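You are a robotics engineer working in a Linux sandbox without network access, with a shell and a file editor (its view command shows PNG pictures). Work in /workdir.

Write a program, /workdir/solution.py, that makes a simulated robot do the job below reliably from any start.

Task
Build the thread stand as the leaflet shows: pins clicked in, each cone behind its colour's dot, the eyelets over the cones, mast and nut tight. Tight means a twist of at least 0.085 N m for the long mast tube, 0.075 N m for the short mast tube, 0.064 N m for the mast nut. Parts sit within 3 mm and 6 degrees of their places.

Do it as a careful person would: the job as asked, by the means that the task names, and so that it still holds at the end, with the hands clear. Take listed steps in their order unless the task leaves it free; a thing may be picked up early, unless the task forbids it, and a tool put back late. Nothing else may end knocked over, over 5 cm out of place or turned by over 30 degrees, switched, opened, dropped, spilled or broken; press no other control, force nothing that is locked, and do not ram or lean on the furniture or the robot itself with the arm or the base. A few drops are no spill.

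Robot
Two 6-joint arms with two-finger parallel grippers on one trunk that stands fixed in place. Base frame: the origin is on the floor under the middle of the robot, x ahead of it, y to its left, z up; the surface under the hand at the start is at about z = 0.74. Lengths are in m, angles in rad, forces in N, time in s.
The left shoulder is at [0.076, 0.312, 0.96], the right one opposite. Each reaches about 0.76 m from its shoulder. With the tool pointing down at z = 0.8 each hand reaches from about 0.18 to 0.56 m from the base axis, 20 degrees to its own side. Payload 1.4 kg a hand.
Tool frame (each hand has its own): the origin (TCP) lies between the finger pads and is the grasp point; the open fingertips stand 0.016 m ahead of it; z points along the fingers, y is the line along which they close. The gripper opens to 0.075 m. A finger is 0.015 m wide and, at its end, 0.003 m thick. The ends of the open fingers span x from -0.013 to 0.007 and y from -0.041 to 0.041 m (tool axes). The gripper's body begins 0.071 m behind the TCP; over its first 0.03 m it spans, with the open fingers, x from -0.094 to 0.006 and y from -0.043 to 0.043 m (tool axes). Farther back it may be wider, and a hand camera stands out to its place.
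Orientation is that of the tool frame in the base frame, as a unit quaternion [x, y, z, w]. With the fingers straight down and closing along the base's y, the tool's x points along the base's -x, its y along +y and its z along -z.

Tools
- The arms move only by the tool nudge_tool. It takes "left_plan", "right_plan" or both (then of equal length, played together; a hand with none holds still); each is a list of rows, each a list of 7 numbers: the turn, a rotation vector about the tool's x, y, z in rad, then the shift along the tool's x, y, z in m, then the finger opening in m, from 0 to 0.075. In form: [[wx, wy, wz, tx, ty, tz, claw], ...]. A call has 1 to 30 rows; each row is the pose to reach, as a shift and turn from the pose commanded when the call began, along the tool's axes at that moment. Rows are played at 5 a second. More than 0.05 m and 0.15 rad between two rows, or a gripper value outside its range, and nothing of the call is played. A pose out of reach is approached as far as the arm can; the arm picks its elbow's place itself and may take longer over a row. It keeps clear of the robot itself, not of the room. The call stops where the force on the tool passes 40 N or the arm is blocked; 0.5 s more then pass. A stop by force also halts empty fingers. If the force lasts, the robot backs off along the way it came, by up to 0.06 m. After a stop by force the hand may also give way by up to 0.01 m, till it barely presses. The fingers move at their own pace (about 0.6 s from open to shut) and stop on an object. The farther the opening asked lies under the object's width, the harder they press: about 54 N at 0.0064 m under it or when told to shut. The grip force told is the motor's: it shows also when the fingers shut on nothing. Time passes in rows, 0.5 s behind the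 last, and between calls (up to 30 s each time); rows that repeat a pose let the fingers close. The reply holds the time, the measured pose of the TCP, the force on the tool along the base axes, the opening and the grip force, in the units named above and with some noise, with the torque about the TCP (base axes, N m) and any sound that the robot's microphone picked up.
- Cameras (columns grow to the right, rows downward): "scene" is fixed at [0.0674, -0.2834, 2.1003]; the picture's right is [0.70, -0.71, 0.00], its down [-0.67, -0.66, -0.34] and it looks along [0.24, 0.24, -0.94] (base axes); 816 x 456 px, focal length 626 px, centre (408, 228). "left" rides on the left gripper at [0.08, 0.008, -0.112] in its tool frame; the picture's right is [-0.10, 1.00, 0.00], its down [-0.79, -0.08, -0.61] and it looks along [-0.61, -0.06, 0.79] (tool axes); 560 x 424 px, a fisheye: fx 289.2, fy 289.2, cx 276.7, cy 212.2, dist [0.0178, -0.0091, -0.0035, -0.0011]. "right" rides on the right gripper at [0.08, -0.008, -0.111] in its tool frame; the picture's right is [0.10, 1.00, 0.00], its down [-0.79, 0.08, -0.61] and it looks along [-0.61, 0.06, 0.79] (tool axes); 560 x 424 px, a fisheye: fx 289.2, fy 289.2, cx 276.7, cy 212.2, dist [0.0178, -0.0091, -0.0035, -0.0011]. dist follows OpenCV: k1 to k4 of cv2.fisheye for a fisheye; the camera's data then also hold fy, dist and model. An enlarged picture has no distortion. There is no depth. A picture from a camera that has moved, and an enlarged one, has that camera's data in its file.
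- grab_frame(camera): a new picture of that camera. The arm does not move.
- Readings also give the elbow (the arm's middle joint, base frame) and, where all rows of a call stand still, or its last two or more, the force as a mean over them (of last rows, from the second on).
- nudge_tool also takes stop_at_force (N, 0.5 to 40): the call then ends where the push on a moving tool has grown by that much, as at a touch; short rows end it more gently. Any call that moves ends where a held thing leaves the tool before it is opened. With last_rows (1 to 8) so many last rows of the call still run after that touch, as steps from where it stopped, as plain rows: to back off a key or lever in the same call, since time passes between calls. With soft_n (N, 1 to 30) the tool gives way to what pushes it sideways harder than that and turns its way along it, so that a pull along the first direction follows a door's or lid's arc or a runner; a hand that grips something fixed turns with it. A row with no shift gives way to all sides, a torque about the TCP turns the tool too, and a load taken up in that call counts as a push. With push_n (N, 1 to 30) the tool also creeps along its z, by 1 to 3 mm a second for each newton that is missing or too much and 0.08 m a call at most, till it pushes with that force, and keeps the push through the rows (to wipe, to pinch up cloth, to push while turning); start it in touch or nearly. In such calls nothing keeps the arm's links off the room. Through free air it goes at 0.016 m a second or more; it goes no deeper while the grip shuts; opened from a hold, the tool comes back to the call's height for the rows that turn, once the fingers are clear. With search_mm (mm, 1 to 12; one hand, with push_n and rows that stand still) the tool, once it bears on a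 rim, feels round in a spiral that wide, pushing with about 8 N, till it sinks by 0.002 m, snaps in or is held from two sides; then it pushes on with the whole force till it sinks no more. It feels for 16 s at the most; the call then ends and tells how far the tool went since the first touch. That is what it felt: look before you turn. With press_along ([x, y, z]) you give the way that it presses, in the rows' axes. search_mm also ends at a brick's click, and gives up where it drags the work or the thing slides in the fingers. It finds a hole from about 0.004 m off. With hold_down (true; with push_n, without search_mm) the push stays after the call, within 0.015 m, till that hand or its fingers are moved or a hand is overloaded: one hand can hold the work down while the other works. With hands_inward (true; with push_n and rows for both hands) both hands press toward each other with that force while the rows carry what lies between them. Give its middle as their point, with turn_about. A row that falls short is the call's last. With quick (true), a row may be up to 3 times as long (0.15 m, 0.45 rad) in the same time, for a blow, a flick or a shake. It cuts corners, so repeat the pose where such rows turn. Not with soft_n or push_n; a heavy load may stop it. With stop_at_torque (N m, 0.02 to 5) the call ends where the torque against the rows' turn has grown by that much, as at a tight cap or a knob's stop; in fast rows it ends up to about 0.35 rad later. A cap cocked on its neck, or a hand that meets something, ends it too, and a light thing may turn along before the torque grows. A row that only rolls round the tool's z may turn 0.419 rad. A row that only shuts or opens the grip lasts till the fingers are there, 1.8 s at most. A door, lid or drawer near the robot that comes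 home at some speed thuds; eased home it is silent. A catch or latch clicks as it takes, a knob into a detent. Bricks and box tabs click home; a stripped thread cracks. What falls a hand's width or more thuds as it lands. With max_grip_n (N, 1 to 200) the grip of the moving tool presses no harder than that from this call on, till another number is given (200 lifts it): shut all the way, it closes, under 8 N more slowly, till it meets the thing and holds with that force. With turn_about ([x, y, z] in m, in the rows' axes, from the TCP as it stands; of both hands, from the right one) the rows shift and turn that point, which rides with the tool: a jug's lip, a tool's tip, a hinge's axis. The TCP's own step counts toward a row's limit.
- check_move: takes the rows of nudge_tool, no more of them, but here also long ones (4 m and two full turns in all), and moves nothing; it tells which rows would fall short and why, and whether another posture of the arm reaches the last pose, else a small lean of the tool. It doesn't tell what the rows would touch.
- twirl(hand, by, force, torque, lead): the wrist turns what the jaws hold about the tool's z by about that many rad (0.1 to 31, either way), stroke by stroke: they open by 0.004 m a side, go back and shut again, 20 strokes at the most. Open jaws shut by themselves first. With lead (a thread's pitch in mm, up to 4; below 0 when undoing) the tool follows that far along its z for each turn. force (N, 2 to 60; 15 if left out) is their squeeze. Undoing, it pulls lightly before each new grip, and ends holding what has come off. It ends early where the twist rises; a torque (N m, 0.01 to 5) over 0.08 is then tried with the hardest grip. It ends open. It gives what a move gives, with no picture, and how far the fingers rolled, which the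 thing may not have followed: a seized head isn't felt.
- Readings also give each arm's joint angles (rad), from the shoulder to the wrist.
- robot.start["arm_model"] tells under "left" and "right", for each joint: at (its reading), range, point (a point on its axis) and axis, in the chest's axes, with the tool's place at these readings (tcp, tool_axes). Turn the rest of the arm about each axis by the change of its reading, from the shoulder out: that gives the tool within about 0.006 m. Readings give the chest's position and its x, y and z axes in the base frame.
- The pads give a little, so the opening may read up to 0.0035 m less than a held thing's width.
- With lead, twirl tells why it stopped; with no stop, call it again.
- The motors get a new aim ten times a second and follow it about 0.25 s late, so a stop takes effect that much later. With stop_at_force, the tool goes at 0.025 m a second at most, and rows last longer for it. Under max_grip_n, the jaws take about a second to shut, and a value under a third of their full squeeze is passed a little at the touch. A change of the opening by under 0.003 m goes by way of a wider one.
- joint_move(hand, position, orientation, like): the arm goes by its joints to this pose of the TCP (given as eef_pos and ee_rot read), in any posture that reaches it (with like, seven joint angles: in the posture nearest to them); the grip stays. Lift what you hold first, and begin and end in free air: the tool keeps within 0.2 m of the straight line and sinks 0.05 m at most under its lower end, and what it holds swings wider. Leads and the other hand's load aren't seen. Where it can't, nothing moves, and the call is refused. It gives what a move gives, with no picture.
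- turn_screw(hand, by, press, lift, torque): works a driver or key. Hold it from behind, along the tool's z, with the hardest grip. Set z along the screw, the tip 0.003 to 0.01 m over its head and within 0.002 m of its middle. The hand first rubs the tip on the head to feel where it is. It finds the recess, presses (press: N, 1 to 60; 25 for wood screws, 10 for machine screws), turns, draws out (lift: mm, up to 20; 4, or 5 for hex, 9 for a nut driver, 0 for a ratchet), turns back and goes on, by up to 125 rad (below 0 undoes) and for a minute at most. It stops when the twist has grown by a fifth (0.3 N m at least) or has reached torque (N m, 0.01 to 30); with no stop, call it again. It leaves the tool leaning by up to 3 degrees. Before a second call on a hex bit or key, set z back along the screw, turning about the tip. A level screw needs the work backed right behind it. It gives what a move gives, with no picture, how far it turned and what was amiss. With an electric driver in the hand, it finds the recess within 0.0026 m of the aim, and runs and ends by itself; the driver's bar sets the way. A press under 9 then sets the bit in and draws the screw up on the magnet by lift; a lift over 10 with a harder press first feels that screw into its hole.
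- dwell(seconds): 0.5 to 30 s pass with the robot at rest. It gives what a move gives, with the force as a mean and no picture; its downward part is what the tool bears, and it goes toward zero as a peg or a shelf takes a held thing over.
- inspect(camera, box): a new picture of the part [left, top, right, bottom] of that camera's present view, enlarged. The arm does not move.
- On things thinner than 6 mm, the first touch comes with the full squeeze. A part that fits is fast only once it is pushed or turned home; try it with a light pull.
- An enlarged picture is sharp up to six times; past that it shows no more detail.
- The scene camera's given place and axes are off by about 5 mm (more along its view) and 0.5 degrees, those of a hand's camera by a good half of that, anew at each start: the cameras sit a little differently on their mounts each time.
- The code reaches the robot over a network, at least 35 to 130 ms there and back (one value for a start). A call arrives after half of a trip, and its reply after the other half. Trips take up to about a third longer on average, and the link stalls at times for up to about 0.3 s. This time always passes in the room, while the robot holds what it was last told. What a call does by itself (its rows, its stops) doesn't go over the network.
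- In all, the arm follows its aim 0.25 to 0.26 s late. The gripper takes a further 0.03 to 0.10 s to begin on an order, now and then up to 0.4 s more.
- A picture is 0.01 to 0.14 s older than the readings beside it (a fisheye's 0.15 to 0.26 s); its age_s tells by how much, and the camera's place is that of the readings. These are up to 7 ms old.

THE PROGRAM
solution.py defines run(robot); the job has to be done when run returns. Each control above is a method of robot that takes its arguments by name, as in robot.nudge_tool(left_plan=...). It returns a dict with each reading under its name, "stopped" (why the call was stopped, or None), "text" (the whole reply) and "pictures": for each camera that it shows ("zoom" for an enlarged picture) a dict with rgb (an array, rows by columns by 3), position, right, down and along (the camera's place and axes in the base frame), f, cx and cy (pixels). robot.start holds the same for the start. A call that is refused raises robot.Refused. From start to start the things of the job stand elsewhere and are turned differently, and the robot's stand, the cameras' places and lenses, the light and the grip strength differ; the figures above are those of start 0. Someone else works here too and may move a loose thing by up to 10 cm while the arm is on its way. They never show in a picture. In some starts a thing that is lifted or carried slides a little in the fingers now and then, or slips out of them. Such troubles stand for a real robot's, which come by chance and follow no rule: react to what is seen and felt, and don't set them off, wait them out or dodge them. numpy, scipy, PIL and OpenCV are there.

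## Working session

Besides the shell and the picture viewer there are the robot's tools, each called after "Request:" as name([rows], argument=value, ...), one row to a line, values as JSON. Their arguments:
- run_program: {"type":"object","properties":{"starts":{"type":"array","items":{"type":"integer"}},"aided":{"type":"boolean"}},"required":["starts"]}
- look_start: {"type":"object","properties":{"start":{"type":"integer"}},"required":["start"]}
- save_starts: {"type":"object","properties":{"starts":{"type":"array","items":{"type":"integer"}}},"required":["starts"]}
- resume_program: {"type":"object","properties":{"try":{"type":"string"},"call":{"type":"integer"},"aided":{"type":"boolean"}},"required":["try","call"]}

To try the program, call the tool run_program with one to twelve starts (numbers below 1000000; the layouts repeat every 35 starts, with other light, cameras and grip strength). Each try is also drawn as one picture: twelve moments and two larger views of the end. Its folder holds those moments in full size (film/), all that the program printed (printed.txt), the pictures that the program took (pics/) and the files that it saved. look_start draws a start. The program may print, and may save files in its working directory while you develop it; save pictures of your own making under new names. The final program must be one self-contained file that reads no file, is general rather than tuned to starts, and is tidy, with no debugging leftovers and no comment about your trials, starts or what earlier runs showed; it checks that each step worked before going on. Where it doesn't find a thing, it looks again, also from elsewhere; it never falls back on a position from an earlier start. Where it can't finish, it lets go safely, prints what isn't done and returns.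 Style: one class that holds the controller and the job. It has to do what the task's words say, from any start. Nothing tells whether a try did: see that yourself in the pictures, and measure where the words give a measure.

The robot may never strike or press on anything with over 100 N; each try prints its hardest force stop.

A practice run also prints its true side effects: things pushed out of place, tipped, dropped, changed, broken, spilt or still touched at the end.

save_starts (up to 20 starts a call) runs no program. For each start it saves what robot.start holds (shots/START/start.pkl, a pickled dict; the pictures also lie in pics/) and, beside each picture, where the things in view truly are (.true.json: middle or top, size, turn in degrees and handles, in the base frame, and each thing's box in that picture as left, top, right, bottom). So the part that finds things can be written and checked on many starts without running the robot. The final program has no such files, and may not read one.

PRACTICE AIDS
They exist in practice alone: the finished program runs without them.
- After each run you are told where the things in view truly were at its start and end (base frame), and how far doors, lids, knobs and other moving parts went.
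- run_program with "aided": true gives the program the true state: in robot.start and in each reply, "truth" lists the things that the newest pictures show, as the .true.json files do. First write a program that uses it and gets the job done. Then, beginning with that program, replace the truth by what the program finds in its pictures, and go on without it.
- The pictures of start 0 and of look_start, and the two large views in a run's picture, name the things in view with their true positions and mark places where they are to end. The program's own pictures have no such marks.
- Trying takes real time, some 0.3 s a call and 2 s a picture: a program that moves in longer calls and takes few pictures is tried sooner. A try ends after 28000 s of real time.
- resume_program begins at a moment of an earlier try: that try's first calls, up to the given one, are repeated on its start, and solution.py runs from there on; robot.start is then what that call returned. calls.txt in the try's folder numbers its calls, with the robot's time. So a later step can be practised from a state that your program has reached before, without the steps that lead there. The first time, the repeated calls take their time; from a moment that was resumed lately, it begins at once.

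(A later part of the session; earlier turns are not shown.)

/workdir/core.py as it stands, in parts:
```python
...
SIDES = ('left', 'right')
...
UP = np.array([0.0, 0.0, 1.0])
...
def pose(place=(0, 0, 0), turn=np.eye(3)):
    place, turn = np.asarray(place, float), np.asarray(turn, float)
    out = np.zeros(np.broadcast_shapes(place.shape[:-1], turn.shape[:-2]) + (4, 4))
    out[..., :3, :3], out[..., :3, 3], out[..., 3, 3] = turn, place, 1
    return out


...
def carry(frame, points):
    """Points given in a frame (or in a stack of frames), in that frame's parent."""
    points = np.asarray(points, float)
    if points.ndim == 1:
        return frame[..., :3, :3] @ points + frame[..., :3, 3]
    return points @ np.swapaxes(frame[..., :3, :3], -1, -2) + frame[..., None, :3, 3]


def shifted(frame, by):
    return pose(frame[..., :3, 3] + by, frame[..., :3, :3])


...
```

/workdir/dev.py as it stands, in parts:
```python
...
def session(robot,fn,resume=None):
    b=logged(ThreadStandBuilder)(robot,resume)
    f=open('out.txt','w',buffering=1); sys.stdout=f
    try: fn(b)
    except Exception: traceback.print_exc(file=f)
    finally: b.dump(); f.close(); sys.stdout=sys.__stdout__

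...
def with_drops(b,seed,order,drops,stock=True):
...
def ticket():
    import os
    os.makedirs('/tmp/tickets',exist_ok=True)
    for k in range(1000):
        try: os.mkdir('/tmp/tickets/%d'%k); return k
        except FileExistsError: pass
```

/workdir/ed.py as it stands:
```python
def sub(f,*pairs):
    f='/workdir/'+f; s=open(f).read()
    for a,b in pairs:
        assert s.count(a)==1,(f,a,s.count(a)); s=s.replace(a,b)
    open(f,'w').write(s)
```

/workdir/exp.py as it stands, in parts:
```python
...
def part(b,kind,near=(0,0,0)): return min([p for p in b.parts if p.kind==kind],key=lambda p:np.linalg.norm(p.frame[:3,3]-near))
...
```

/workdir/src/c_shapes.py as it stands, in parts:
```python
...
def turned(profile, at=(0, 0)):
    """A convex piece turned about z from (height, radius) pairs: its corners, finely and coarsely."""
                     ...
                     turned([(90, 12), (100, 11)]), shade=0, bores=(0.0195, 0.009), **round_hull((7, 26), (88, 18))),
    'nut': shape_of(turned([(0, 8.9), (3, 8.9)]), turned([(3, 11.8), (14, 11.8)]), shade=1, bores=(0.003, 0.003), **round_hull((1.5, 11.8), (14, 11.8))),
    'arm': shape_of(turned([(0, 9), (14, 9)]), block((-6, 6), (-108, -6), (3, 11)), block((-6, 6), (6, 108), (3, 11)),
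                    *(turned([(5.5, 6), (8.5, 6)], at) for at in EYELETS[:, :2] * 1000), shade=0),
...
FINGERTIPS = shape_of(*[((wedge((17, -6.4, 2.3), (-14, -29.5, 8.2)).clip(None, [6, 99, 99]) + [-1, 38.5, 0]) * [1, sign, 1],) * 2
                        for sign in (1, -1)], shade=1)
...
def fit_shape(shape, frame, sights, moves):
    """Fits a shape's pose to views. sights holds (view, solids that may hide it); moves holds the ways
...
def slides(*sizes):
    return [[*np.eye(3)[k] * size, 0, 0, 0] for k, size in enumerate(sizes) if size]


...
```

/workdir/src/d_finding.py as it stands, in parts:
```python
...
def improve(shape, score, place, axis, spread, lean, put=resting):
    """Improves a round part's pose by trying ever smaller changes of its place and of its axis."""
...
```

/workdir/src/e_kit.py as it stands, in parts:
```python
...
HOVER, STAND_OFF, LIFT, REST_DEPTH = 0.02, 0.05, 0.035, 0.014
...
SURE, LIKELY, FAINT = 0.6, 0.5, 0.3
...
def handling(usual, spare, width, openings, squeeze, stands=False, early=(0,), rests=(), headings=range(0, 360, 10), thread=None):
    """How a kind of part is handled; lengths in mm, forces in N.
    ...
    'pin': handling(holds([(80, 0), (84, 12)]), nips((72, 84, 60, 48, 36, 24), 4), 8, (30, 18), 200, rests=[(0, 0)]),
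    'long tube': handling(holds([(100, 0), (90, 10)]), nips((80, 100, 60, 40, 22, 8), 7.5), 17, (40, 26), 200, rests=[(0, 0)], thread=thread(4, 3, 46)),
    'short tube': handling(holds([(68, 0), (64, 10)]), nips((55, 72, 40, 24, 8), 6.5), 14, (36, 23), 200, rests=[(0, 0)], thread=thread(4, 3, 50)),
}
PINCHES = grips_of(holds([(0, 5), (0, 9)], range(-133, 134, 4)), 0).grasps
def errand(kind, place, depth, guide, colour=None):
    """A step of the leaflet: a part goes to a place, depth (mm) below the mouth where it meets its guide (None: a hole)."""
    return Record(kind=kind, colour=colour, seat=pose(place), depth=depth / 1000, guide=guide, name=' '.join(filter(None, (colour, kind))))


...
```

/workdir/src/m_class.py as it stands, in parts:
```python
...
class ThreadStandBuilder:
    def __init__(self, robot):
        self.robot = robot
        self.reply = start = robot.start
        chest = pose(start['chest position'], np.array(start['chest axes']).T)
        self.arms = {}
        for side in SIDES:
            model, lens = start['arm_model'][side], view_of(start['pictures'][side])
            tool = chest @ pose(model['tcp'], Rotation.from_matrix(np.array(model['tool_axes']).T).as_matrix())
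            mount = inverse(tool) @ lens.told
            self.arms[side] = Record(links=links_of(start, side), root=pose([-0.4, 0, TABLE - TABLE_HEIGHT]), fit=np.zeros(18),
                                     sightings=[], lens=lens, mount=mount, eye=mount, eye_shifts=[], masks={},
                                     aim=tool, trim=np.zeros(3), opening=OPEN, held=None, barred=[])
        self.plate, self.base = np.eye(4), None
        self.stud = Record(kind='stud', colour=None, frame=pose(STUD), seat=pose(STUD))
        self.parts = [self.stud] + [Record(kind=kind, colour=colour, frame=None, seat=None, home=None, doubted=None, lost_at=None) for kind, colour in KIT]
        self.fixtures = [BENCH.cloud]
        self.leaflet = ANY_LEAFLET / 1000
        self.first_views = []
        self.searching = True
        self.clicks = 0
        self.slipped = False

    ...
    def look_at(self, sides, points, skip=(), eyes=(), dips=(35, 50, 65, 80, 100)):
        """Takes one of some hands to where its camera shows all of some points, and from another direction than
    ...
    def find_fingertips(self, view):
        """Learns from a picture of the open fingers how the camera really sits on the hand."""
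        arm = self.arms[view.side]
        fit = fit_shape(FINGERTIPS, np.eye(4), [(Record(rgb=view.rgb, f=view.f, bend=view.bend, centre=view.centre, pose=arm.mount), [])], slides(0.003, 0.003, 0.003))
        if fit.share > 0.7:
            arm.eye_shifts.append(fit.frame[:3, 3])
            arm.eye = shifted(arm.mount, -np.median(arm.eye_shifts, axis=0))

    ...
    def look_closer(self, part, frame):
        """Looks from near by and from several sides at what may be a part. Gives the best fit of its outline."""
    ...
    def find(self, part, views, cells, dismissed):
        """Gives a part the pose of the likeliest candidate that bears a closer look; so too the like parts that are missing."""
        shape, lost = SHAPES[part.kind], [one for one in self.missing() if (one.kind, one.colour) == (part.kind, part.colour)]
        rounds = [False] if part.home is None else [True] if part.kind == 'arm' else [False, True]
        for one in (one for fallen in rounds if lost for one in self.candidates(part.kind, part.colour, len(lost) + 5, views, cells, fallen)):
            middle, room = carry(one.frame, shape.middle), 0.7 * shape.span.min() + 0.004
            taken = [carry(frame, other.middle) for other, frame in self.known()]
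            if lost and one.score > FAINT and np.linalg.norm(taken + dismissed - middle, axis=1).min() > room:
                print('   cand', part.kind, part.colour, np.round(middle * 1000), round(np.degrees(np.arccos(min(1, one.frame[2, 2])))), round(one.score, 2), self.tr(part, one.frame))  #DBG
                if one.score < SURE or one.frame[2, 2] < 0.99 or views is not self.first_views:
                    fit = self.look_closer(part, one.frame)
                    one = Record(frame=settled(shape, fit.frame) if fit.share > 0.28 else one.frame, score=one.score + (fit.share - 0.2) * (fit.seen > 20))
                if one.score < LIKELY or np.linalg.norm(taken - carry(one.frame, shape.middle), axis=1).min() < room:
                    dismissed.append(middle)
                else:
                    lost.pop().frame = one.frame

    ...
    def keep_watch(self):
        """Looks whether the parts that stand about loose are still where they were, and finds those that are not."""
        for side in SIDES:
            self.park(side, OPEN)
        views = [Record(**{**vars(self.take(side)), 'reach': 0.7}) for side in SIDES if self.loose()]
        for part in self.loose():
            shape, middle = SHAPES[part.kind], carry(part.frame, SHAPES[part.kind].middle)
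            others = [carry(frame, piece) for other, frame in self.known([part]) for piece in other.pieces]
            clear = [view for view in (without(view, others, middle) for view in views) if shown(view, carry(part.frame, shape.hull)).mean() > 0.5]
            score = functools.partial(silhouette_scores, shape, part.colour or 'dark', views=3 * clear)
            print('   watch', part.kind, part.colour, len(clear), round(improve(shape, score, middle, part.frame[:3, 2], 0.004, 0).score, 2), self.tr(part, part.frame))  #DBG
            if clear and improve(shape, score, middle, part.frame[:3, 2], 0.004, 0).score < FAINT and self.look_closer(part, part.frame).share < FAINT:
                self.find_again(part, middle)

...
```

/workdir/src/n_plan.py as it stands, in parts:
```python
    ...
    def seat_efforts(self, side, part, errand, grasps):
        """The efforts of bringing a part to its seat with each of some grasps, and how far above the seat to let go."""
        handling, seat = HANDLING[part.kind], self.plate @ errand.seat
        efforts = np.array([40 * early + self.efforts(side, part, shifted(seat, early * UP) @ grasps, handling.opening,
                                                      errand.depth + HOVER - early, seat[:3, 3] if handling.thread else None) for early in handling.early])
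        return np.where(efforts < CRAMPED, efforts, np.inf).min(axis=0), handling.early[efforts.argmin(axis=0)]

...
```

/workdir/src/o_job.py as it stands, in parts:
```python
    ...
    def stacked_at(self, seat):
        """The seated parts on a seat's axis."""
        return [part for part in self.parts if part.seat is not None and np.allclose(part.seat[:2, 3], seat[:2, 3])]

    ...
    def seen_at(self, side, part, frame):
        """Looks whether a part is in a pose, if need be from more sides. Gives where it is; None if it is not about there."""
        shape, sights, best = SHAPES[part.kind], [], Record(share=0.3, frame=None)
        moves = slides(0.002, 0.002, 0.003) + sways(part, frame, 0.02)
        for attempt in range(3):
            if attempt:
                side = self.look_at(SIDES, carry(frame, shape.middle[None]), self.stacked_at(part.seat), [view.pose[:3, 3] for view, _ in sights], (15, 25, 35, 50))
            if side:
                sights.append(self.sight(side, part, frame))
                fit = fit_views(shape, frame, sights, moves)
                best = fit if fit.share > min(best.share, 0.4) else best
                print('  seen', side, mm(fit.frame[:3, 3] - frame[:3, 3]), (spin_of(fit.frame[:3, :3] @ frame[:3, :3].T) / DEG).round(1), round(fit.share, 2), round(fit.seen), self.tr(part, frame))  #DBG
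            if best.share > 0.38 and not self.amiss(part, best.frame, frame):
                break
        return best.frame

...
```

```bash
cd /workdir; cat src/d_finding.py
```

```text
# ---------------------------------------------------------------- finding parts in pictures

HUES = {'yellow': (0.22, -1.15), 'green': (-0.55, -0.48), 'red': (1.15, 0.0), 'blue': (-0.47, 0.36)}


def layer(view, name):
    """A map of a view: its lightness, its glints, the run of its edges, its dark things or those of a colour."""
    if name not in view.maps:
        light = np.log(cv2.GaussianBlur(np.float32(view.rgb), (0, 0), 0.7) + 12)
        hue = light[..., ::2] - light[..., 1:2]
        if name == 'light':
            value = light.mean(axis=2)
        elif name == 'glint':
            specks = cv2.morphologyEx(light.mean(axis=2), cv2.MORPH_TOPHAT, cv2.getStructuringElement(cv2.MORPH_ELLIPSE, (9, 9)))
            value = cv2.GaussianBlur(cv2.dilate(np.tanh(specks / 0.2), np.ones((3, 3), np.uint8)), (0, 0), 1.0)
        elif name == 'grain':
            down, right = np.gradient(light, axis=(0, 1))
            moments = np.stack([right ** 2 - down ** 2, 2 * right * down, right ** 2 + down ** 2], axis=2).mean(axis=3)
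            moments = cv2.GaussianBlur(moments, (0, 0), 1.2)
            value = moments[..., :2] / (moments[..., 2:] + 0.012 ** 2)
        elif name == 'coarse grain':
            value = cv2.GaussianBlur(layer(view, 'grain'), (0, 0), 3)
        elif name == 'dark':
            value = 6 * hue.mean(axis=2).clip(-0.15, 0.03) - 2 * light.max(axis=2) - 3 * np.maximum(np.linalg.norm(hue, axis=2) - 0.25, 0)
        else:
            share = hue @ [1, 1j] / complex(*HUES[name])
            value = np.clip(2.5 * (share.real - 1.5 * np.abs(share.imag)) - 0.5, 0, 1)
        view.maps[name] = np.float32(value)
    return view.maps[name]


def without(view, pieces, before=None):
    """A view with some convex pieces, given by their corners, left out of what it shows; or only those before a point."""
    free, eye = np.ones_like(view.free), view.pose[:3, 3]
    for corners in pieces:
        corners = corners[(corners - eye) @ view.pose[:3, 2] > 0.01]
        if len(corners) > 2 and (before is None or np.linalg.norm((corners.mean(axis=0) - eye)[:2]) < np.linalg.norm((before - eye)[:2])):
            cv2.fillConvexPoly(free, cv2.convexHull(np.int32(np.rint(project(view, corners)))), 0)
    return Record(**{**vars(view), 'free': view.free * cv2.erode(free, np.ones((3, 3), np.uint8))})


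def shown(view, points):
    """Whether a view shows these points near enough to tell anything about them."""
    sight = points - view.pose[:3, 3]
    free = sample(view.free, project(view, points).reshape(-1, 1, 2)).reshape(points.shape[:-1])
    return (free > 0.99) & (np.linalg.norm(sight, axis=-1) < view.reach) & (sight @ view.pose[:3, 2] > 0.04)


def nearest_views(views, point, most):
    return sorted((view for view in views if shown(view, point[None])[0]), key=lambda view: np.linalg.norm(view.pose[:3, 3] - point))[:most]


def pooled(views, points, measure):
    """The mean of a measure over the views that show each point. What only one view speaks for counts little."""
    values, weights = np.zeros((2, len(views) + 1, len(points)))
    for k, view in enumerate(views):
        rows = np.flatnonzero(shown(view, points))
        if len(rows):
            values[k, rows], weights[k, rows] = measure(view, rows)
            weights[k] *= np.minimum(0.3 / np.linalg.norm(points - view.pose[:3, 3], axis=1), 1.5)
    weights[(values * weights).argmax(axis=0), np.arange(len(points))] *= 0.3
    return (values * weights).sum(axis=0) / (weights.sum(axis=0) + 0.3)


def circle(count, radius=1.0):
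    angles = np.arange(count) * 2 * np.pi / count
    return radius * np.c_[np.cos(angles), np.sin(angles), 0 * angles]


def peaks(points, votes, spacing, least, most):
    """The numbers of the points with most votes, each some way off the ones before."""
    found, votes = [], votes.copy()
    while len(found) < most and votes.max(initial=0) > least:
        found.append(int(np.argmax(votes)))
        votes[np.linalg.norm(points - points[found[-1]], axis=1) < spacing] = 0
    return found


def blob_votes(views, name, points, inner, outer):
    """How much each point looks like the middle of a dark or coloured blob whose size lies between two radii."""
    def measure(view, rows):
        middle = project(view, points[rows])[:, None]
        scale = view.f / np.linalg.norm(points[rows] - view.pose[:3, 3], axis=1)[:, None, None]
        within = sample(layer(view, name), middle + scale * circle(6, inner)[:, :2]).mean(axis=1)
        round_it = np.sort(sample(layer(view, name), middle + scale * circle(12, outer)[:, :2]), axis=1)[:, 7]
        return np.clip(within - round_it, 0, 1), 1
    return pooled(views, points, measure)


def side_scores(shape, frames, views, heights):
    """How well the two sides of a rod's shaft show at some heights along it, for each of many poses."""
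    lines = carry(frames, np.outer(heights, UP))

    def measure(view, rows):
        pixels = project(view, lines[rows])
        run = pixels[:, -1] - pixels[:, 0]
        normal = unit(run[:, ::-1] * [1, -1])
        half = (shape.shaft[1] * view.f / np.linalg.norm(lines[rows] - view.pose[:3, 3], axis=2))[..., None] * normal[:, None]
        double = np.c_[normal[:, 0] ** 2 - normal[:, 1] ** 2, 2 * normal[:, 0] * normal[:, 1]][:, None]
        one, two = ((sample(layer(view, 'grain'), pixels + sign * half) * double).sum(axis=2) for sign in (1, -1))
        free = sample(view.free, pixels)
        value = ((0.25 * (one + two) + 0.5 * np.minimum(one, two)) * free).sum(axis=1) / (free.sum(axis=1) + 1e-6)
        return np.maximum(value, 0), free.mean(axis=1) * np.minimum(np.linalg.norm(run, axis=1) / 30, 1)
    return pooled(views, lines.mean(axis=1), measure)


def standing_scores(shape, views, frames):
    """How well a standing rod's sides and the glint of its tip show, for each of many poses."""
    tips = carry(frames, (shape.height - 0.002) * UP)
    glints = pooled(views, tips, lambda view, rows: (sample(layer(view, 'glint'), project(view, tips[rows, None]))[:, 0], 1))
    return np.sqrt(glints * side_scores(shape, frames, views, np.linspace(0.017, shape.shaft[0] - 0.004, 7)))


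def fallen_scores(shape, views, frames):
    """How well a rod's sides show and then end where they should, for each of many poses; nothing where it could not rest so."""
    length, radius = shape.shaft
    points, steep = carry(frames, np.outer([0.004, length / 2, length - 0.004], UP)), np.abs(frames[:, 2, 2])
    lift = (points[..., 2] - ground_at(points)).min(axis=1) - np.where(steep > 0.7, 0.004, radius)
    rests = np.clip([1.6 - lift / 0.015, 2 + lift / 0.004, (np.abs(steep - 0.66) - 0.2) / 0.08], 0, 1).prod(axis=0)
    within = side_scores(shape, frames, views, np.linspace(0.004, length - 0.004, 9))
    return rests * np.maximum(within - 0.6 * side_scores(shape, frames, views, [-0.02, -0.008, length + 0.008, length + 0.02]), 0)


def edge_axes(views, points):
    """For each point, the direction in space that agrees best with the run of the edges round it in all views."""
    moments = np.zeros((len(points), 3, 3))
    for view in views:
        rows = shown(view, points)
        pixels = project(view, points[rows])
        grain = sample(layer(view, 'coarse grain'), pixels[:, None])[:, 0] @ [1, 1j]
        ahead = pixels + np.c_[-np.sin(np.angle(grain) / 2), np.cos(np.angle(grain) / 2)]
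        normals = unit(np.cross(rays(view, pixels), rays(view, ahead))) * np.abs(grain)[:, None]
        moments[rows] += normals[:, :, None] * normals[:, None]
    return np.linalg.eigh(moments)[1][..., 0]


def silhouette_scores(shape, name, frames, views):
    """How well a round shape's silhouette parts something dark or coloured from the ground, for each of many poses."""
    corners = carry(frames, shape.hull)

    def measure(view, rows):
        pixels = project(view, corners[rows])
        hull = np.take_along_axis(pixels, (pixels @ circle(16)[:, :2].T).argmax(axis=1)[..., None], axis=1)
        sides = np.roll(hull, -1, axis=1) - hull
        rim = np.concatenate([hull + share * sides for share in (0.25, 0.75)], axis=1)
        outward = np.tile(unit(sides[..., ::-1] * [1, -1]), (1, 2, 1))
        step = np.clip(0.0018 * view.f / np.linalg.norm(corners[rows, 0] - view.pose[:3, 3], axis=1), 1.6, 4)[:, None, None]
        beyond, within, deep = (sample(layer(view, name), places) for places in (
            rim + step * outward, rim - step * outward, 0.5 * (rim + pixels.mean(axis=1, keepdims=True))))
        lengths = np.tile(np.linalg.norm(sides, axis=2), (1, 2))
        weights = lengths * sample(view.free, rim + step * outward)
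        value = 0.6 * np.tanh(1.5 * (within - beyond)) + 0.4 * np.tanh(1.5 * (deep - beyond))
        return (value * weights).sum(axis=1) / (weights.sum(axis=1) + 1e-6), weights.sum(axis=1) / lengths.sum(axis=1)
    return pooled(views, carry(frames, shape.middle), measure)


def bore_scores(shape, frames, views):
    """How well the dark bore shows in the end that faces the camera, for each of many poses."""
    def measure(view, rows):
        facing = (unit(view.pose[:3, 3] - frames[rows, :3, 3]) * frames[rows, :3, 2]).sum(axis=1)
        low, high = (np.vstack([circle(4, 0.4 * radius), circle(8, radius + 0.0014)]) + height * UP
                     for radius, height in zip(shape.bores, (0, shape.height)))
        points = np.where(facing[:, None, None] > 0, carry(frames[rows], high), carry(frames[rows], low))
        light = sample(layer(view, 'light'), project(view, points))
        return np.tanh((np.sort(light[:, 4:], axis=1)[:, :5].mean(axis=1) - light[:, :4].mean(axis=1)) / 0.25), facing ** 2
    return pooled(views, carry(frames, shape.middle), measure)


def strokes(count, radius, height, way, *faces):
    """A ring of short lines (mm): each one's middle, its run and the two faces that show it, given outward, onward and upward."""
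    axes = np.stack([circle(count), np.cross(UP, circle(count)), np.tile(UP, (count, 1))], axis=1)
    return np.array([np.divide([radius, 0, height], 1000), np.divide(way, 1000), *faces]) @ axes


FLANK = (1, 0, 0.25)
FINS = np.vstack([*(strokes(12, 17.5 - 0.12 * height, height, (-1.2, 0, 10), FLANK, FLANK) for height in (8, 18, 28)),
                  strokes(20, 19, 1, (0, 12, 0), FLANK, -UP), strokes(8, 4.8, 0, (0, 6, 0), -UP, -UP),
                  strokes(8, 5, 34, (0, 6, 0), UP, UP), strokes(12, 11, 34, (6, 0, 0), UP, UP)])


def fin_scores(shape, frames, views):
    """How well the edges in pictures run as a holder's fins and rims do, whatever lies behind it, for each of many poses."""
    def measure(view, rows):
        sights = unit(carry(inverse(frames[rows]), view.pose[:3, 3])[:, None] - FINS[:, 0])
        facing = np.einsum('nsd,sfd->nsf', sights, FINS[:, 2:]).max(axis=2)
        pixels = project(view, carry(frames[rows], FINS[:, 0]))
        run = (project(view, carry(frames[rows], FINS[:, 0] + 0.2 * FINS[:, 1])) - pixels) @ [1, 1j]
        lengths = np.abs(run) * np.clip(4 * facing, 0, 1)
        weights, value = lengths * sample(view.free, pixels), -(sample(layer(view, 'grain'), pixels) @ [1, 1j] * np.exp(-2j * np.angle(run))).real
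        return (value * weights).sum(axis=1) / (weights.sum(axis=1) + 1e-9), weights.sum(axis=1) / lengths.sum(axis=1)
    return pooled(views, carry(frames, shape.middle), measure)


def blob_scores(shape, name, views, frames):
    """How well a dark or coloured round part shows, for each of many poses."""
    silhouette, bore = silhouette_scores(shape, name, frames, views), bore_scores(shape, frames, views)
    if hasattr(shape, 'finned'):
        return 0.7 * fin_scores(shape, frames, views) + 0.3 * silhouette + 0.15 * bore
    return 0.75 * silhouette + 0.25 * bore


def floating(shape, places, axes):
    """Poses of a round shape with its middle at some places and its axis along some ways."""
    places, axes = np.broadcast_arrays(places, unit(axes))
    across = unit(np.cross([0.01, 1, 0.013], axes))
    turns = np.stack([across, np.cross(axes, across), axes], axis=-1)
    return pose(places - turns @ shape.middle, turns)


def resting(shape, places, axes):
    """Such poses, raised or lowered until the shape touches the ground."""
    frames = floating(shape, places, axes)
    points = carry(frames, np.vstack([shape.cloud[::2], *shape.pieces]))
    return shifted(frames, (ground_at(points) - points[..., 2]).max(axis=-1)[..., None] * UP)


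def lying(shape, frame):
    """The pose in which a rod comes to rest on its side, there and in that heading: of all slopes, the one with its middle lowest."""
    frames = resting(shape, carry(frame, shape.middle), unit(frame[:3, 2] * [1, 1, 0]) + np.outer(np.arange(-9, 10) * 0.043, UP))
    return frames[carry(frames, shape.middle)[:, 2].argmin()]


def upended(shape, frame):
    """A round part's pose with its two ends changed round."""
    return frame @ pose(getattr(shape, 'shaft', [shape.height])[0] * UP, about(0, np.pi))


def settled(shape, frame):
    """A measured pose of a part, brought to rest on the ground; upright where a stubby one leans only a little on level ground."""
    if hasattr(shape, 'hull'):
        level = np.ptp(ground_at(carry(frame, shape.hull))) == 0
        rest = resting(shape, carry(frame, shape.middle), UP if level and frame[2, 2] > 0.97 else frame[:3, 2])
        if not level:
            return shifted(frame, UP * np.clip(rest[2, 3] - frame[2, 3], -0.003, 0.003))
    else:
        rest = lying(shape, frame) if is_rod(shape) and abs(frame[2, 2]) < 0.5 else frame
        if np.abs(carry(rest - frame, np.outer([0, shape.height], UP))).max() > 0.004:
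            return frame
    return pointed(frame, rest[:3, 3], rest[:3, 2])


def improve(shape, score, place, axis, spread, lean, put=resting):
    """Improves a round part's pose by trying ever smaller changes of its place and of its axis."""
    random = np.random.default_rng(0)
    best = np.r_[place, axis]
    for size in (1, 0.6, 0.35, 0.2):
        tries = best + size * random.normal(size=(150, 6)) * np.repeat([spread, lean], 3)
        best = tries[np.argsort(score(put(shape, tries[:, :3], tries[:, 3:])))[-6:]].mean(axis=0)
    frame = put(shape, best[:3], best[3:])
    return Record(frame=frame, score=score(frame[None])[0])


def blob_poses(shape, name, views, place):
    """The likely poses of a dark or coloured round part near a place. Any but the upright one has to fit clearly better."""
    score = functools.partial(blob_scores, shape, name, views)
    standing = improve(shape, score, place, UP, 0.006, 0)
    places = carry(standing.frame, shape.middle) + np.random.default_rng(0).normal(size=(40, 3)) * (0.002 + 0.08 * shape.height)
    axes = np.vstack([circle(count, np.sin(tilt)) + np.cos(tilt) * UP
                      for tilt, count in ((0.3, 8), (0.55, 8), (np.pi / 2 + shape.taper, 20), (np.pi, 1))])
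    scores = score(resting(shape, places, axes[:, None]).reshape(-1, 4, 4)).reshape(len(axes), -1)
    others = [improve(shape, score, places[scores[k].argmax()], axes[k], 0.001 + 0.04 * shape.height, 0.1) for k in peaks(axes, scores.max(axis=1), 0.45, 0, 4)]
    level = np.ptp(ground_at(carry(standing.frame, shape.hull))) == 0
    return [standing] + [Record(frame=one.frame, score=one.score - 0.03) for one in others if one.frame[2, 2] < 0.98 or not level]


def find_blobs(kind, name, views, cells, known, most):
    """The likeliest poses of cones of a colour, or of dark holders or nuts."""
    shape = SHAPES[kind]
    radius, points = shape.corners[:, 0].max(), cells + 0.4 * shape.height * UP
    votes = blob_votes([without(view, known) for view in views], name, points, 0.35 * radius, max(1.5 * radius, 0.6 * shape.height))
    return [one for k in peaks(points, votes, 1.8 * radius, 0.3, most)
            for one in blob_poses(shape, name, [without(view, known, points[k]) for view in nearest_views(views, points[k], 8)], points[k])]


def find_rods(kind, views, earlier, cells, known, most):
    """The likeliest poses of pins or tubes that stand on the ground, or on top of a rest, where earlier views showed nothing like them."""
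    shape, found, feet = SHAPES[kind], [], np.vstack([cells, cells + 0.012 * UP])
    votes = standing_scores(shape, [without(view, known) for view in views], pose(feet)) - standing_scores(shape, earlier, pose(feet))
    for k in peaks(feet * [1, 1, 0], votes * np.repeat([1, 0.8], len(cells)), 0.012, 0.2, most):
        near = [without(view, known, feet[k]) for view in nearest_views(views, feet[k] + shape.middle, 8)]
        rod = improve(shape, functools.partial(standing_scores, shape, near), feet[k] + shape.middle, UP, 0.003, 0, resting if k < len(cells) else floating)
        fit = fit_shape(shape, rod.frame, [(view, []) for view in near], slides(0.0015, 0.0015, 0.001) + tilts(0.015, 0.015))
        found.append(Record(frame=fit.frame, score=0.9 * np.sqrt(rod.score * fit.share)))
    return found


def find_fallen(kind, views, earlier, cells, known):
    """The likeliest poses of a pin or tube that has fallen. What earlier views showed there too is no such thing."""
    shape, found = SHAPES[kind], []
    views = [without(view, known) for view in views]
    levels = np.array_split(np.vstack([cells + (shape.shaft[1] + height) * UP for height in np.arange(0, 0.06, 0.008)]), 8)
    frames = [floating(shape, points, edge_axes(views, points)) for points in levels]
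    votes = np.concatenate([fallen_scores(shape, views, some) - fallen_scores(shape, earlier, some) for some in frames])
    points, frames = np.vstack(levels), np.vstack(frames)
    for k in peaks(points, votes, 0.025, 0.1, 8):
        now, before = (functools.partial(fallen_scores, shape, nearest_views(some, points[k], 8)) for some in (views, earlier))
        rod = improve(shape, now, points[k], frames[k, :3, 2], 0.004, 0.07, floating)
        rod = improve(shape, now, carry(rod.frame, shape.middle), rod.frame[:3, 2], 0.002, 0.04, floating)
        old = improve(shape, before, carry(rod.frame, shape.middle), rod.frame[:3, 2], 0.0005, 0.01, floating)
        found.append(Record(frame=rod.frame, score=0.26 + 0.2 * (rod.score - old.score)))
    return found


def end_scores(shape, frame, sights, steps):
    """How well a rod's ends show in enlarged pictures, for each of some steps along its axis."""
    scores, total = np.zeros(len(steps)), 10.0
    for view, screens in sights:
        seen = fit_shape(shape, frame, [(view, screens)], [[*0.001 * frame[:3, k], 0, 0, 0] for k in (0, 1)]).frame
        line = outline(shape, seen, view, [])
        ends = np.abs(carry(inverse(seen), line.points)[:, 2] - 0.006 - shape.shaft[0] / 2) > shape.shaft[0] / 2 - 0.009
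        if ends.any():
            pixels, normals = project(view, line.points[ends] + np.outer(steps, seen[:3, 2])[:, None]), line.normals[ends]
            hits = edge_strength(view, pixels.reshape(-1, 2), np.tile(normals, (len(steps), 1)), 4, 0)[:, 6:11].max(axis=1)
            weights = line.weights[ends] * (0.5 + np.abs((unit(pixels[1] - pixels[0]) * normals).sum(axis=1)))
            scores, total = scores + maximum_filter1d(hits.reshape(len(steps), -1) @ weights, 3), total + weights.sum()
    return scores / total


def fit_fallen(shape, frame, wide_sights, sights):
    """Fits a fallen rod, on the ground or propped on something: first the line that it lies in, then its ends, either way round."""
    across, steps, fits = unit(np.cross(UP, frame[:3, 2])), np.arange(-0.04, 0.04, 0.001), []
    for aside in (None, -0.006, 0, 0.006)[:4 if lies(frame) else 1]:
        put = np.array if aside is None else functools.partial(lying, shape)
        moves = slides(0.005, 0.005, 0.004) + tilts(0.07, 0.07) if aside is None else [[*0.003 * across, 0, 0, 0]]
        line = shifted(frame, (aside or 0) * across)
        for size in (1, 0.5):
            line = fit_shape(shape, put(line), wide_sights, size * np.array(moves + tilts(0, 0, 0.09))).frame
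        ways = [put(line), put(upended(shape, line))]
        scores = np.array([end_scores(shape, way, sights, steps) for way in ways])
        way, step = np.unravel_index(scores.argmax(), scores.shape)
        fits.append(fit_views(shape, put(ways[way] @ pose(steps[step] * UP)), sights, slides(0.001, 0.001, 0.001) + tilts(0.02, 0.02, 0.02)))
        fits[-1].share += scores.max() - 0.6
    return max(fits, key=lambda fit: fit.share)


def find_arm(views, cells, known, fallen):
    """The likeliest poses of the guide arm, from the colours of its eyelets and the outline of its bar.
    Unless it has fallen, it lies level on its rests."""
    views, lines, found = [without(view, known) for view in views], [], []
    levels = cells + np.outer(np.arange(0.003, 0.04, 0.006), UP)[:, None] if fallen else [cells[cells[:, 2] < 0] + 0.015 * UP]
    points = np.vstack(levels)
    off_dots = cdist(points, MARKS[:4]).min(axis=1) > 0.011
    spots_of = [points[peaks(points, off_dots * np.concatenate([blob_votes(views, colour, level, 0.004, 0.012) for level in levels]), 0.025, 0.05, 4)]
                for colour in COLOURS]
    for a, b in ((0, 3), (0, 2), (1, 3), (1, 2), (0, 1), (2, 3)):
        for one, two in itertools.product(spots_of[a], spots_of[b]):
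            way = (one - two) / (EYELETS[a] - EYELETS[b])[1]
            line = pose(one - way * EYELETS[a, 1], about(2, np.arctan2(-way[0], way[1])) @ about(0, np.arcsin(unit(way)[2])))
            if abs(np.linalg.norm(way) - 1) < 0.1 and abs(way[2]) < 0.45 and all(max(np.divide(apart(line, old), (0.008, 0.1))) > 1 for old in lines):
                lines.append(line)
    lines.sort(key=lambda line: sum(np.linalg.norm(spots - carry(line, hole), axis=1).min(initial=0.015) for spots, hole in zip(spots_of, HOLES)))
    for line, roll in itertools.product(lines[:4], (0, -0.22, 0.22, -0.44, 0.44) if fallen else (0,)):
        frame = line @ pose(turn=about(1, roll)) @ pose(-EYELETS.mean(axis=0))
        fit = fit_shape(SHAPES['arm'], frame, [(view, []) for view in nearest_views(views, frame[:3, 3], 5)],
                        slides(0.003, 0.003, 0.005) + tilts(0.05 * fallen, 0.05 * fallen, 0.04))
        found.append(Record(frame=fit.frame, score=fit.share))
    return found


def find_leaflet(views):
    """The pose of the leaflet's lower edge, from the line of shadow under it; None where that does not show."""
    xs, ys = np.arange(0.1, 0.3, 0.002), np.arange(-0.42, 0.42, 0.004)
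    points = np.stack(np.meshgrid(xs, ys, [TABLE]), axis=-1).reshape(-1, 3)

    def measure(view, rows):
        light = sample(layer(view, 'light'), project(view, points[rows, None] + np.outer([0, -0.009, 0.006], [1, 0, 0])))
        return np.clip((light[:, 1:].min(axis=1) - light[:, 0]) / 0.06, 0, 1), 1

    shadow = np.float32(pooled(views, points, measure)).reshape(len(ys), len(xs))
    x, y, turn = np.mgrid[0.13:0.23:0.003, -0.16:0.16:0.008, -0.3:0.3:0.015].reshape(3, -1)
    frames = pose(np.c_[x, y, np.full(len(x), TABLE)], about(2, turn))
    edges = (carry(frames, np.outer(np.linspace(-0.21, 0.21, 50), [0, 1, 0]))[..., :2] - [xs[0], ys[0]]) / [0.002, 0.004]
    scores = np.concatenate([sample(shadow, some).mean(axis=1) for some in np.array_split(edges, 4)])
    return frames[scores.argmax()] if scores.max() > 0.25 else None
```

```bash
cd /workdir; python - <<'E'
from ed import sub
sub('src/c_shapes.py',("""turned([(3, 11.8), (14, 11.8)]), shade=1, bores""","""turned([(3, 11.8), (14, 11.8)]),
                    shade=1, bores"""))
sub('src/d_finding.py',("""0.001 + 0.04 * shape.height, 0.1) for k in peaks""","""0.001 + 0.04 * shape.height, 0.1)
              for k in peaks"""),
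("""        rod = improve(shape, functools.partial(standing_scores, shape, near), feet[k] + shape.middle, UP, 0.003, 0, resting if k < len(cells) else floating)
""","""        score = functools.partial(standing_scores, shape, near)
        rod = improve(shape, score, feet[k] + shape.middle, UP, 0.003, 0, resting if k < len(cells) else floating)
"""))
sub('src/e_kit.py',("""17, (40, 26), 200, rests""","""17, (40, 26), 200,
                          rests"""),("""14, (36, 23), 200, rests""","""14, (36, 23), 200,
                           rests"""))
sub('src/m_class.py',("""doubted=None, lost_at=None) for kind""","""doubted=None, lost_at=None)
                                    for kind"""),
("""        fit = fit_shape(FINGERTIPS, np.eye(4), [(Record(rgb=view.rgb, f=view.f, bend=view.bend, centre=view.centre, pose=arm.mount), [])], slides(0.003, 0.003, 0.003))
""","""        on_hand = Record(rgb=view.rgb, f=view.f, bend=view.bend, centre=view.centre, pose=arm.mount)
        fit = fit_shape(FINGERTIPS, np.eye(4), [(on_hand, [])], slides(0.003, 0.003, 0.003))
"""),
("""if fit.share > 0.28 else one.frame, score=""","""if fit.share > 0.28 else one.frame,
                                 score="""),
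("""            if clear and improve(shape, score, middle, part.frame[:3, 2], 0.004, 0).score < FAINT and self.look_closer(part, part.frame).share < FAINT:
""","""            doubtful = clear and improve(shape, score, middle, part.frame[:3, 2], 0.004, 0).score < FAINT
            if doubtful and self.look_closer(part, part.frame).share < FAINT:
"""))
sub('src/n_plan.py',("""        efforts = np.array([40 * early + self.efforts(side, part, shifted(seat, early * UP) @ grasps, handling.opening,
                                                      errand.depth + HOVER - early, seat[:3, 3] if handling.thread else None) for early in handling.early])
""","""        twist, rise = seat[:3, 3] if handling.thread else None, errand.depth + HOVER
        efforts = np.array([40 * early + self.efforts(side, part, shifted(seat, early * UP) @ grasps, handling.opening, rise - early, twist)
                            for early in handling.early])
"""))
sub('src/o_job.py',("""                side = self.look_at(SIDES, carry(frame, shape.middle[None]), self.stacked_at(part.seat), [view.pose[:3, 3] for view, _ in sights], (15, 25, 35, 50))
""","""                eyes = [view.pose[:3, 3] for view, _ in sights]
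                side = self.look_at(SIDES, carry(frame, shape.middle[None]), self.stacked_at(part.seat), eyes, (15, 25, 35, 50))
"""))
E
python release.py; timeout 250 python dry.py 3 2>&1 | tail -5
rm -rf /tmp/tickets; cat > solution.py <<'E'
import sys; sys.path.insert(0,'/workdir')
from dev import *
def run(robot):
    seed=int(abs(robot.start['left_eef_pos'][0])*1e4)
    k=ticket()
    session(robot,lambda b:with_drops(b,seed+k,[2,3,4,5],[2,3,4]))
E
```

```text
unused ['__init__'] lines 2297 longest 150
3 cpu 12 t 1247 calls 754 pics 74 [] []
```

Request:
run_program(starts=[493,492,501,506,512,519], aided=true)

```text
start 493: the program ran to its end; ended at 749 s after 498 calls; force stops 0; side effects: none; picture: runs/034_start493/film.png
truly, at the start (base frame, m): cone holder middle [0.566, 0.286, 0.757], turned 32.0 degrees; cone holder middle [0.294, 0.09, 0.757], turned 135.0 degrees; cone holder middle [0.297, -0.11, 0.762], turned 40.0 degrees; cone holder middle [0.388, 0.175, 0.768], turned 26.0 degrees; overlock cone middle [0.45, -0.345, 0.801], turned -90.0 degrees; overlock cone middle [0.375, -0.269, 0.801], turned 65.0 degrees; overlock cone middle [0.365, -0.345, 0.801], turned -90.0 degrees; overlock cone middle [0.45, -0.26, 0.801], turned -90.0 degrees; thread guide arm middle [0.387, -0.08, 0.766], turned -90.0 degrees; spool pin middle [0.51, 0.1, 0.801], turned -90.0 degrees; spool pin middle [0.51, 0.148, 0.801], turned -90.0 degrees; spool pin middle [0.56, 0.124, 0.801], turned -90.0 degrees; spool pin middle [0.56, 0.172, 0.801], turned -90.0 degrees; long mast tube middle [0.55, -0.26, 0.814], turned -90.0 degrees; short mast tube middle [0.55, -0.33, 0.803], turned -90.0 degrees; mast nut middle [0.58, 0.2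, 0.758], turned -90.0 degrees
truly, at the end (base frame, m): cone holder middle [0.566, 0.286, 0.757], turned 32.0 degrees; cone holder middle [0.294, 0.09, 0.757], turned 135.0 degrees; cone holder middle [0.297, -0.11, 0.762], turned 40.0 degrees; cone holder middle [0.388, 0.175, 0.768], turned 26.0 degrees; overlock cone middle [0.45, -0.345, 0.801], turned -90.0 degrees; overlock cone middle [0.375, -0.269, 0.801], turned 65.0 degrees; overlock cone middle [0.365, -0.345, 0.801], turned -90.0 degrees; overlock cone middle [0.45, -0.26, 0.801], turned -90.0 degrees; thread guide arm middle [0.387, -0.08, 0.766], turned -90.0 degrees; spool pin middle [0.504, -0.113, 0.807], turned -74.0 degrees; spool pin middle [0.504, -0.178, 0.807], turned -69.0 degrees; spool pin middle [0.504, -0.047, 0.807], turned 59.0 degrees; spool pin middle [0.585, 0.045, 0.757], turned -176.0 degrees; long mast tube middle [0.55, -0.26, 0.814], turned -90.0 degrees; short mast tube middle [0.55, -0.33, 0.803], turned -90.0 degrees; mast nut middle [0.58, 0.2, 0.758], turned -90.0 degrees

start 492: the program ran to its end; ended at 631 s after 414 calls; force stops 0; side effects: none; picture: runs/034_start492/film.png
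truly, at the start (base frame, m): cone holder middle [0.399, 0.019, 0.768], turned 16.0 degrees; cone holder middle [0.295, 0.128, 0.757], turned -2.0 degrees; cone holder middle [0.549, 0.21, 0.762], turned -19.0 degrees; cone holder middle [0.353, 0.125, 0.768], turned 24.0 degrees; overlock cone middle [0.45, -0.395, 0.801], turned -90.0 degrees; overlock cone middle [0.365, -0.31, 0.801], turned -90.0 degrees; overlock cone middle [0.365, -0.395, 0.801], turned -90.0 degrees; overlock cone middle [0.45, -0.31, 0.801], turned -90.0 degrees; thread guide arm middle [0.387, -0.13, 0.766], turned -90.0 degrees; spool pin middle [0.51, 0.05, 0.801], turned -90.0 degrees; spool pin middle [0.51, 0.098, 0.801], turned -90.0 degrees; spool pin middle [0.56, 0.074, 0.801], turned -90.0 degrees; spool pin middle [0.56, 0.122, 0.801], turned -90.0 degrees; long mast tube middle [0.55, -0.31, 0.814], turned -90.0 degrees; short mast tube middle [0.55, -0.38, 0.803], turned -90.0 degrees; mast nut middle [0.58, 0.15, 0.758], turned -90.0 degrees
truly, at the end (base frame, m): cone holder middle [0.399, 0.019, 0.768], turned 16.0 degrees; cone holder middle [0.295, 0.128, 0.757], turned -2.0 degrees; cone holder middle [0.549, 0.21, 0.762], turned -19.0 degrees; cone holder middle [0.353, 0.125, 0.768], turned 24.0 degrees; overlock cone middle [0.45, -0.395, 0.801], turned -90.0 degrees; overlock cone middle [0.365, -0.31, 0.801], turned -90.0 degrees; overlock cone middle [0.365, -0.395, 0.801], turned -90.0 degrees; overlock cone middle [0.45, -0.31, 0.801], turned -90.0 degrees; thread guide arm middle [0.387, -0.13, 0.766], turned -90.0 degrees; spool pin middle [0.505, -0.228, 0.807], turned -36.0 degrees; spool pin middle [0.505, -0.097, 0.807], turned 18.0 degrees;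 spool pin middle [0.504, -0.032, 0.807], turned -99.0 degrees; spool pin middle [0.504, -0.163, 0.808], turned 97.0 degrees; long mast tube middle [0.55, -0.31, 0.814], turned -90.0 degrees; short mast tube middle [0.55, -0.38, 0.803], turned -90.0 degrees; mast nut middle [0.58, 0.15, 0.758], turned -90.0 degrees

start 501: the program ran to its end; ended at 1103 s after 776 calls; force stops 1, the hardest at 40 N; side effects: none; picture: runs/034_start501/film.png
truly, at the start (base frame, m): cone holder middle [0.195, 0.285, 0.762], turned 123.0 degrees; cone holder middle [0.243, 0.118, 0.768], turned -38.0 degrees; cone holder middle [0.538, 0.253, 0.757], turned -2.0 degrees; cone holder middle [0.323, 0.283, 0.768], turned 163.0 degrees; overlock cone middle [0.35, -0.295, 0.801], turned -90.0 degrees; overlock cone middle [0.265, -0.21, 0.801], turned -90.0 degrees; overlock cone middle [0.265, -0.295, 0.801], turned -90.0 degrees; overlock cone middle [0.35, -0.21, 0.801], turned -90.0 degrees; thread guide arm middle [0.287, -0.03, 0.766], turned -90.0 degrees; spool pin middle [0.41, 0.15, 0.801], turned -90.0 degrees; spool pin middle [0.41, 0.198, 0.801], turned -90.0 degrees; spool pin middle [0.46, 0.174, 0.801], turned -90.0 degrees; spool pin middle [0.46, 0.222, 0.801], turned -90.0 degrees; long mast tube middle [0.45, -0.21, 0.814], turned -90.0 degrees; short mast tube middle [0.45, -0.28, 0.803], turned -90.0 degrees; mast nut middle [0.48, 0.25, 0.758], turned -90.0 degrees
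truly, at the end (base frame, m): cone holder middle [0.307, 0.442, 0.757], turned -91.0 degrees; cone holder middle [0.243, 0.118, 0.768], turned -38.0 degrees; cone holder middle [0.538, 0.253, 0.757], turned -2.0 degrees; cone holder middle [0.419, 0.046, 0.786], turned 135.0 degrees; overlock cone middle [0.35, -0.295, 0.801], turned -90.0 degrees; overlock cone middle [0.265, -0.21, 0.801], turned -90.0 degrees; overlock cone middle [0.265, -0.295, 0.801], turned -90.0 degrees; overlock cone middle [0.35, -0.21, 0.801], turned -90.0 degrees; thread guide arm middle [0.287, -0.03, 0.766], turned -90.0 degrees; spool pin middle [0.405, 0.002, 0.807], turned -98.0 degrees; spool pin middle [0.404, 0.068, 0.807], turned -120.0 degrees; spool pin middle [0.404, -0.062, 0.807], turned -99.0 degrees; spool pin middle [0.404, -0.128, 0.806], turned -96.0 degrees; long mast tube middle [0.45, -0.21, 0.814], turned -90.0 degrees; short mast tube middle [0.45, -0.28, 0.803], turned -90.0 degrees; mast nut middle [0.48, 0.25, 0.758], turned -90.0 degrees

start 506: the program ran to its end; ended at 797 s after 556 calls; force stops 0; side effects: none; picture: runs/034_start506/film.png
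truly, at the start (base frame, m): cone holder middle [0.275, 0.293, 0.768], turned -96.0 degrees; cone holder middle [0.353, 0.337, 0.768], turned -66.0 degrees; cone holder middle [0.194, 0.047, 0.762], turned -53.0 degrees; cone holder middle [0.196, 0.116, 0.762], turned -85.0 degrees; overlock cone middle [0.365, -0.236, 0.801], turned -36.0 degrees; overlock cone middle [0.265, -0.16, 0.801], turned -90.0 degrees; overlock cone middle [0.265, -0.245, 0.801], turned -90.0 degrees; overlock cone middle [0.35, -0.16, 0.801], turned -90.0 degrees; thread guide arm middle [0.287, 0.02, 0.766], turned -90.0 degrees; spool pin middle [0.41, 0.2, 0.801], turned -90.0 degrees; spool pin middle [0.41, 0.248, 0.801], turned -90.0 degrees; spool pin middle [0.46, 0.224, 0.801], turned -90.0 degrees; spool pin middle [0.46, 0.272, 0.801], turned -90.0 degrees; long mast tube middle [0.45, -0.16, 0.814], turned -90.0 degrees; short mast tube middle [0.45, -0.23, 0.803], turned -90.0 degrees; mast nut middle [0.48, 0.3, 0.758], turned -90.0 degrees
truly, at the end (base frame, m): cone holder middle [0.275, 0.293, 0.768], turned -96.0 degrees; cone holder middle [0.353, 0.337, 0.768], turned -66.0 degrees; cone holder middle [0.193, 0.047, 0.762], turned -54.0 degrees; cone holder middle [0.195, 0.116, 0.762], turned -85.0 degrees; overlock cone middle [0.365, -0.236, 0.801], turned -36.0 degrees; overlock cone middle [0.265, -0.16, 0.801], turned -90.0 degrees; overlock cone middle [0.265, -0.245, 0.801], turned -90.0 degrees; overlock cone middle [0.35, -0.16, 0.801], turned -90.0 degrees; thread guide arm middle [0.287, 0.02, 0.766], turned -90.0 degrees; spool pin middle [0.404, 0.118, 0.807], turned -3.0 degrees; spool pin middle [0.404, 0.053, 0.807], turned -150.0 degrees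; spool pin middle [0.404, -0.013, 0.807], turned -99.0 degrees; spool pin middle [0.404, -0.078, 0.806], turned -104.0 degrees; long mast tube middle [0.45, -0.16, 0.814], turned -90.0 degrees; short mast tube middle [0.45, -0.23, 0.803], turned -90.0 degrees; mast nut middle [0.48, 0.3, 0.758], turned -90.0 degrees

start 512: the program ran to its end; ended at 1390 s after 969 calls; force stops 0; side effects: none; picture: runs/034_start512/film.png
truly, at the start (base frame, m): cone holder middle [0.47, 0.327, 0.757], turned -113.0 degrees; cone holder middle [0.508, 0.235, 0.757], turned 31.0 degrees; cone holder middle [0.184, 0.301, 0.764], turned -23.0 degrees; cone holder middle [0.406, 0.308, 0.762], turned 75.0 degrees; overlock cone middle [0.3, -0.295, 0.801], turned -90.0 degrees; overlock cone middle [0.215, -0.21, 0.801], turned -90.0 degrees; overlock cone middle [0.215, -0.295, 0.801], turned -90.0 degrees; overlock cone middle [0.3, -0.21, 0.801], turned -90.0 degrees; thread guide arm middle [0.237, -0.03, 0.766], turned -90.0 degrees; spool pin middle [0.36, 0.15, 0.801], turned -90.0 degrees; spool pin middle [0.36, 0.198, 0.801], turned -90.0 degrees; spool pin middle [0.41, 0.174, 0.801], turned -90.0 degrees; spool pin middle [0.41, 0.222, 0.801], turned -90.0 degrees; long mast tube middle [0.4, -0.21, 0.814], turned -90.0 degrees; short mast tube middle [0.4, -0.28, 0.803], turned -90.0 degrees; mast nut middle [0.43, 0.25, 0.758], turned -90.0 degrees
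truly, at the end (base frame, m): cone holder middle [0.47, 0.327, 0.757], turned -113.0 degrees; cone holder middle [0.508, 0.235, 0.757], turned 31.0 degrees; cone holder middle [0.184, 0.302, 0.764], turned -24.0 degrees; cone holder middle [0.406, 0.309, 0.762], turned 76.0 degrees; overlock cone middle [0.3, -0.295, 0.801], turned -90.0 degrees; overlock cone middle [0.215, -0.21, 0.801], turned -90.0 degrees; overlock cone middle [0.215, -0.295, 0.801], turned -90.0 degrees; overlock cone middle [0.3, -0.21, 0.801], turned -90.0 degrees; thread guide arm middle [0.237, -0.03, 0.766], turned -90.0 degrees; spool pin middle [0.354, -0.063, 0.807], turned -90.0 degrees; spool pin middle [0.354, -0.128, 0.807], turned -99.0 degrees; spool pin middle [0.353, 0.003, 0.807], turned -18.0 degrees; spool pin middle [0.502, 0.083, 0.746], turned 166.0 degrees; long mast tube middle [0.4, -0.21, 0.814], turned -90.0 degrees; short mast tube middle [0.4, -0.28, 0.803], turned -90.0 degrees; mast nut middle [0.43, 0.25, 0.758], turned -90.0 degrees

start 519: the program ran to its end; ended at 811 s after 522 calls; force stops 0; side effects: none; picture: runs/034_start519/film.png
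truly, at the start (base frame, m): cone holder middle [0.511, 0.31, 0.757], turned 41.0 degrees; cone holder middle [0.248, 0.141, 0.763], turned -96.0 degrees; cone holder middle [0.252, -0.107, 0.764], turned -20.0 degrees; cone holder middle [0.245, 0.068, 0.762], turned 70.0 degrees; overlock cone middle [0.4, -0.295, 0.801], turned -90.0 degrees; overlock cone middle [0.315, -0.21, 0.801], turned -90.0 degrees; overlock cone middle [0.315, -0.295, 0.801], turned -90.0 degrees; overlock cone middle [0.4, -0.21, 0.801], turned -90.0 degrees; thread guide arm middle [0.337, -0.03, 0.766], turned -90.0 degrees; spool pin middle [0.46, 0.15, 0.801], turned -90.0 degrees; spool pin middle [0.46, 0.198, 0.801], turned -90.0 degrees; spool pin middle [0.51, 0.174, 0.801], turned -90.0 degrees; spool pin middle [0.51, 0.222, 0.801], turned -90.0 degrees; long mast tube middle [0.5, -0.21, 0.814], turned -90.0 degrees; short mast tube middle [0.5, -0.28, 0.803], turned -90.0 degrees; mast nut middle [0.548, 0.229, 0.758], turned 157.0 degrees
truly, at the end (base frame, m): cone holder middle [0.511, 0.31, 0.757], turned 41.0 degrees; cone holder middle [0.248, 0.141, 0.763], turned -96.0 degrees; cone holder middle [0.252, -0.107, 0.764], turned -20.0 degrees; cone holder middle [0.245, 0.068, 0.762], turned 70.0 degrees; overlock cone middle [0.4, -0.295, 0.801], turned -90.0 degrees; overlock cone middle [0.315, -0.21, 0.801], turned -90.0 degrees; overlock cone middle [0.315, -0.295, 0.801], turned -90.0 degrees; overlock cone middle [0.4, -0.21, 0.801], turned -90.0 degrees; thread guide arm middle [0.337, -0.03, 0.766], turned -90.0 degrees; spool pin middle [0.454, -0.063, 0.807], turned -89.0 degrees; spool pin middle [0.454, -0.128, 0.807], turned -99.0 degrees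; spool pin middle [0.453, 0.003, 0.807], turned -59.0 degrees; spool pin middle [0.455, 0.068, 0.807], turned 104.0 degrees; long mast tube middle [0.5, -0.21, 0.814], turned -90.0 degrees; short mast tube middle [0.5, -0.28, 0.803], turned -90.0 degrees; mast nut middle [0.548, 0.229, 0.758], turned 157.0 degrees
```

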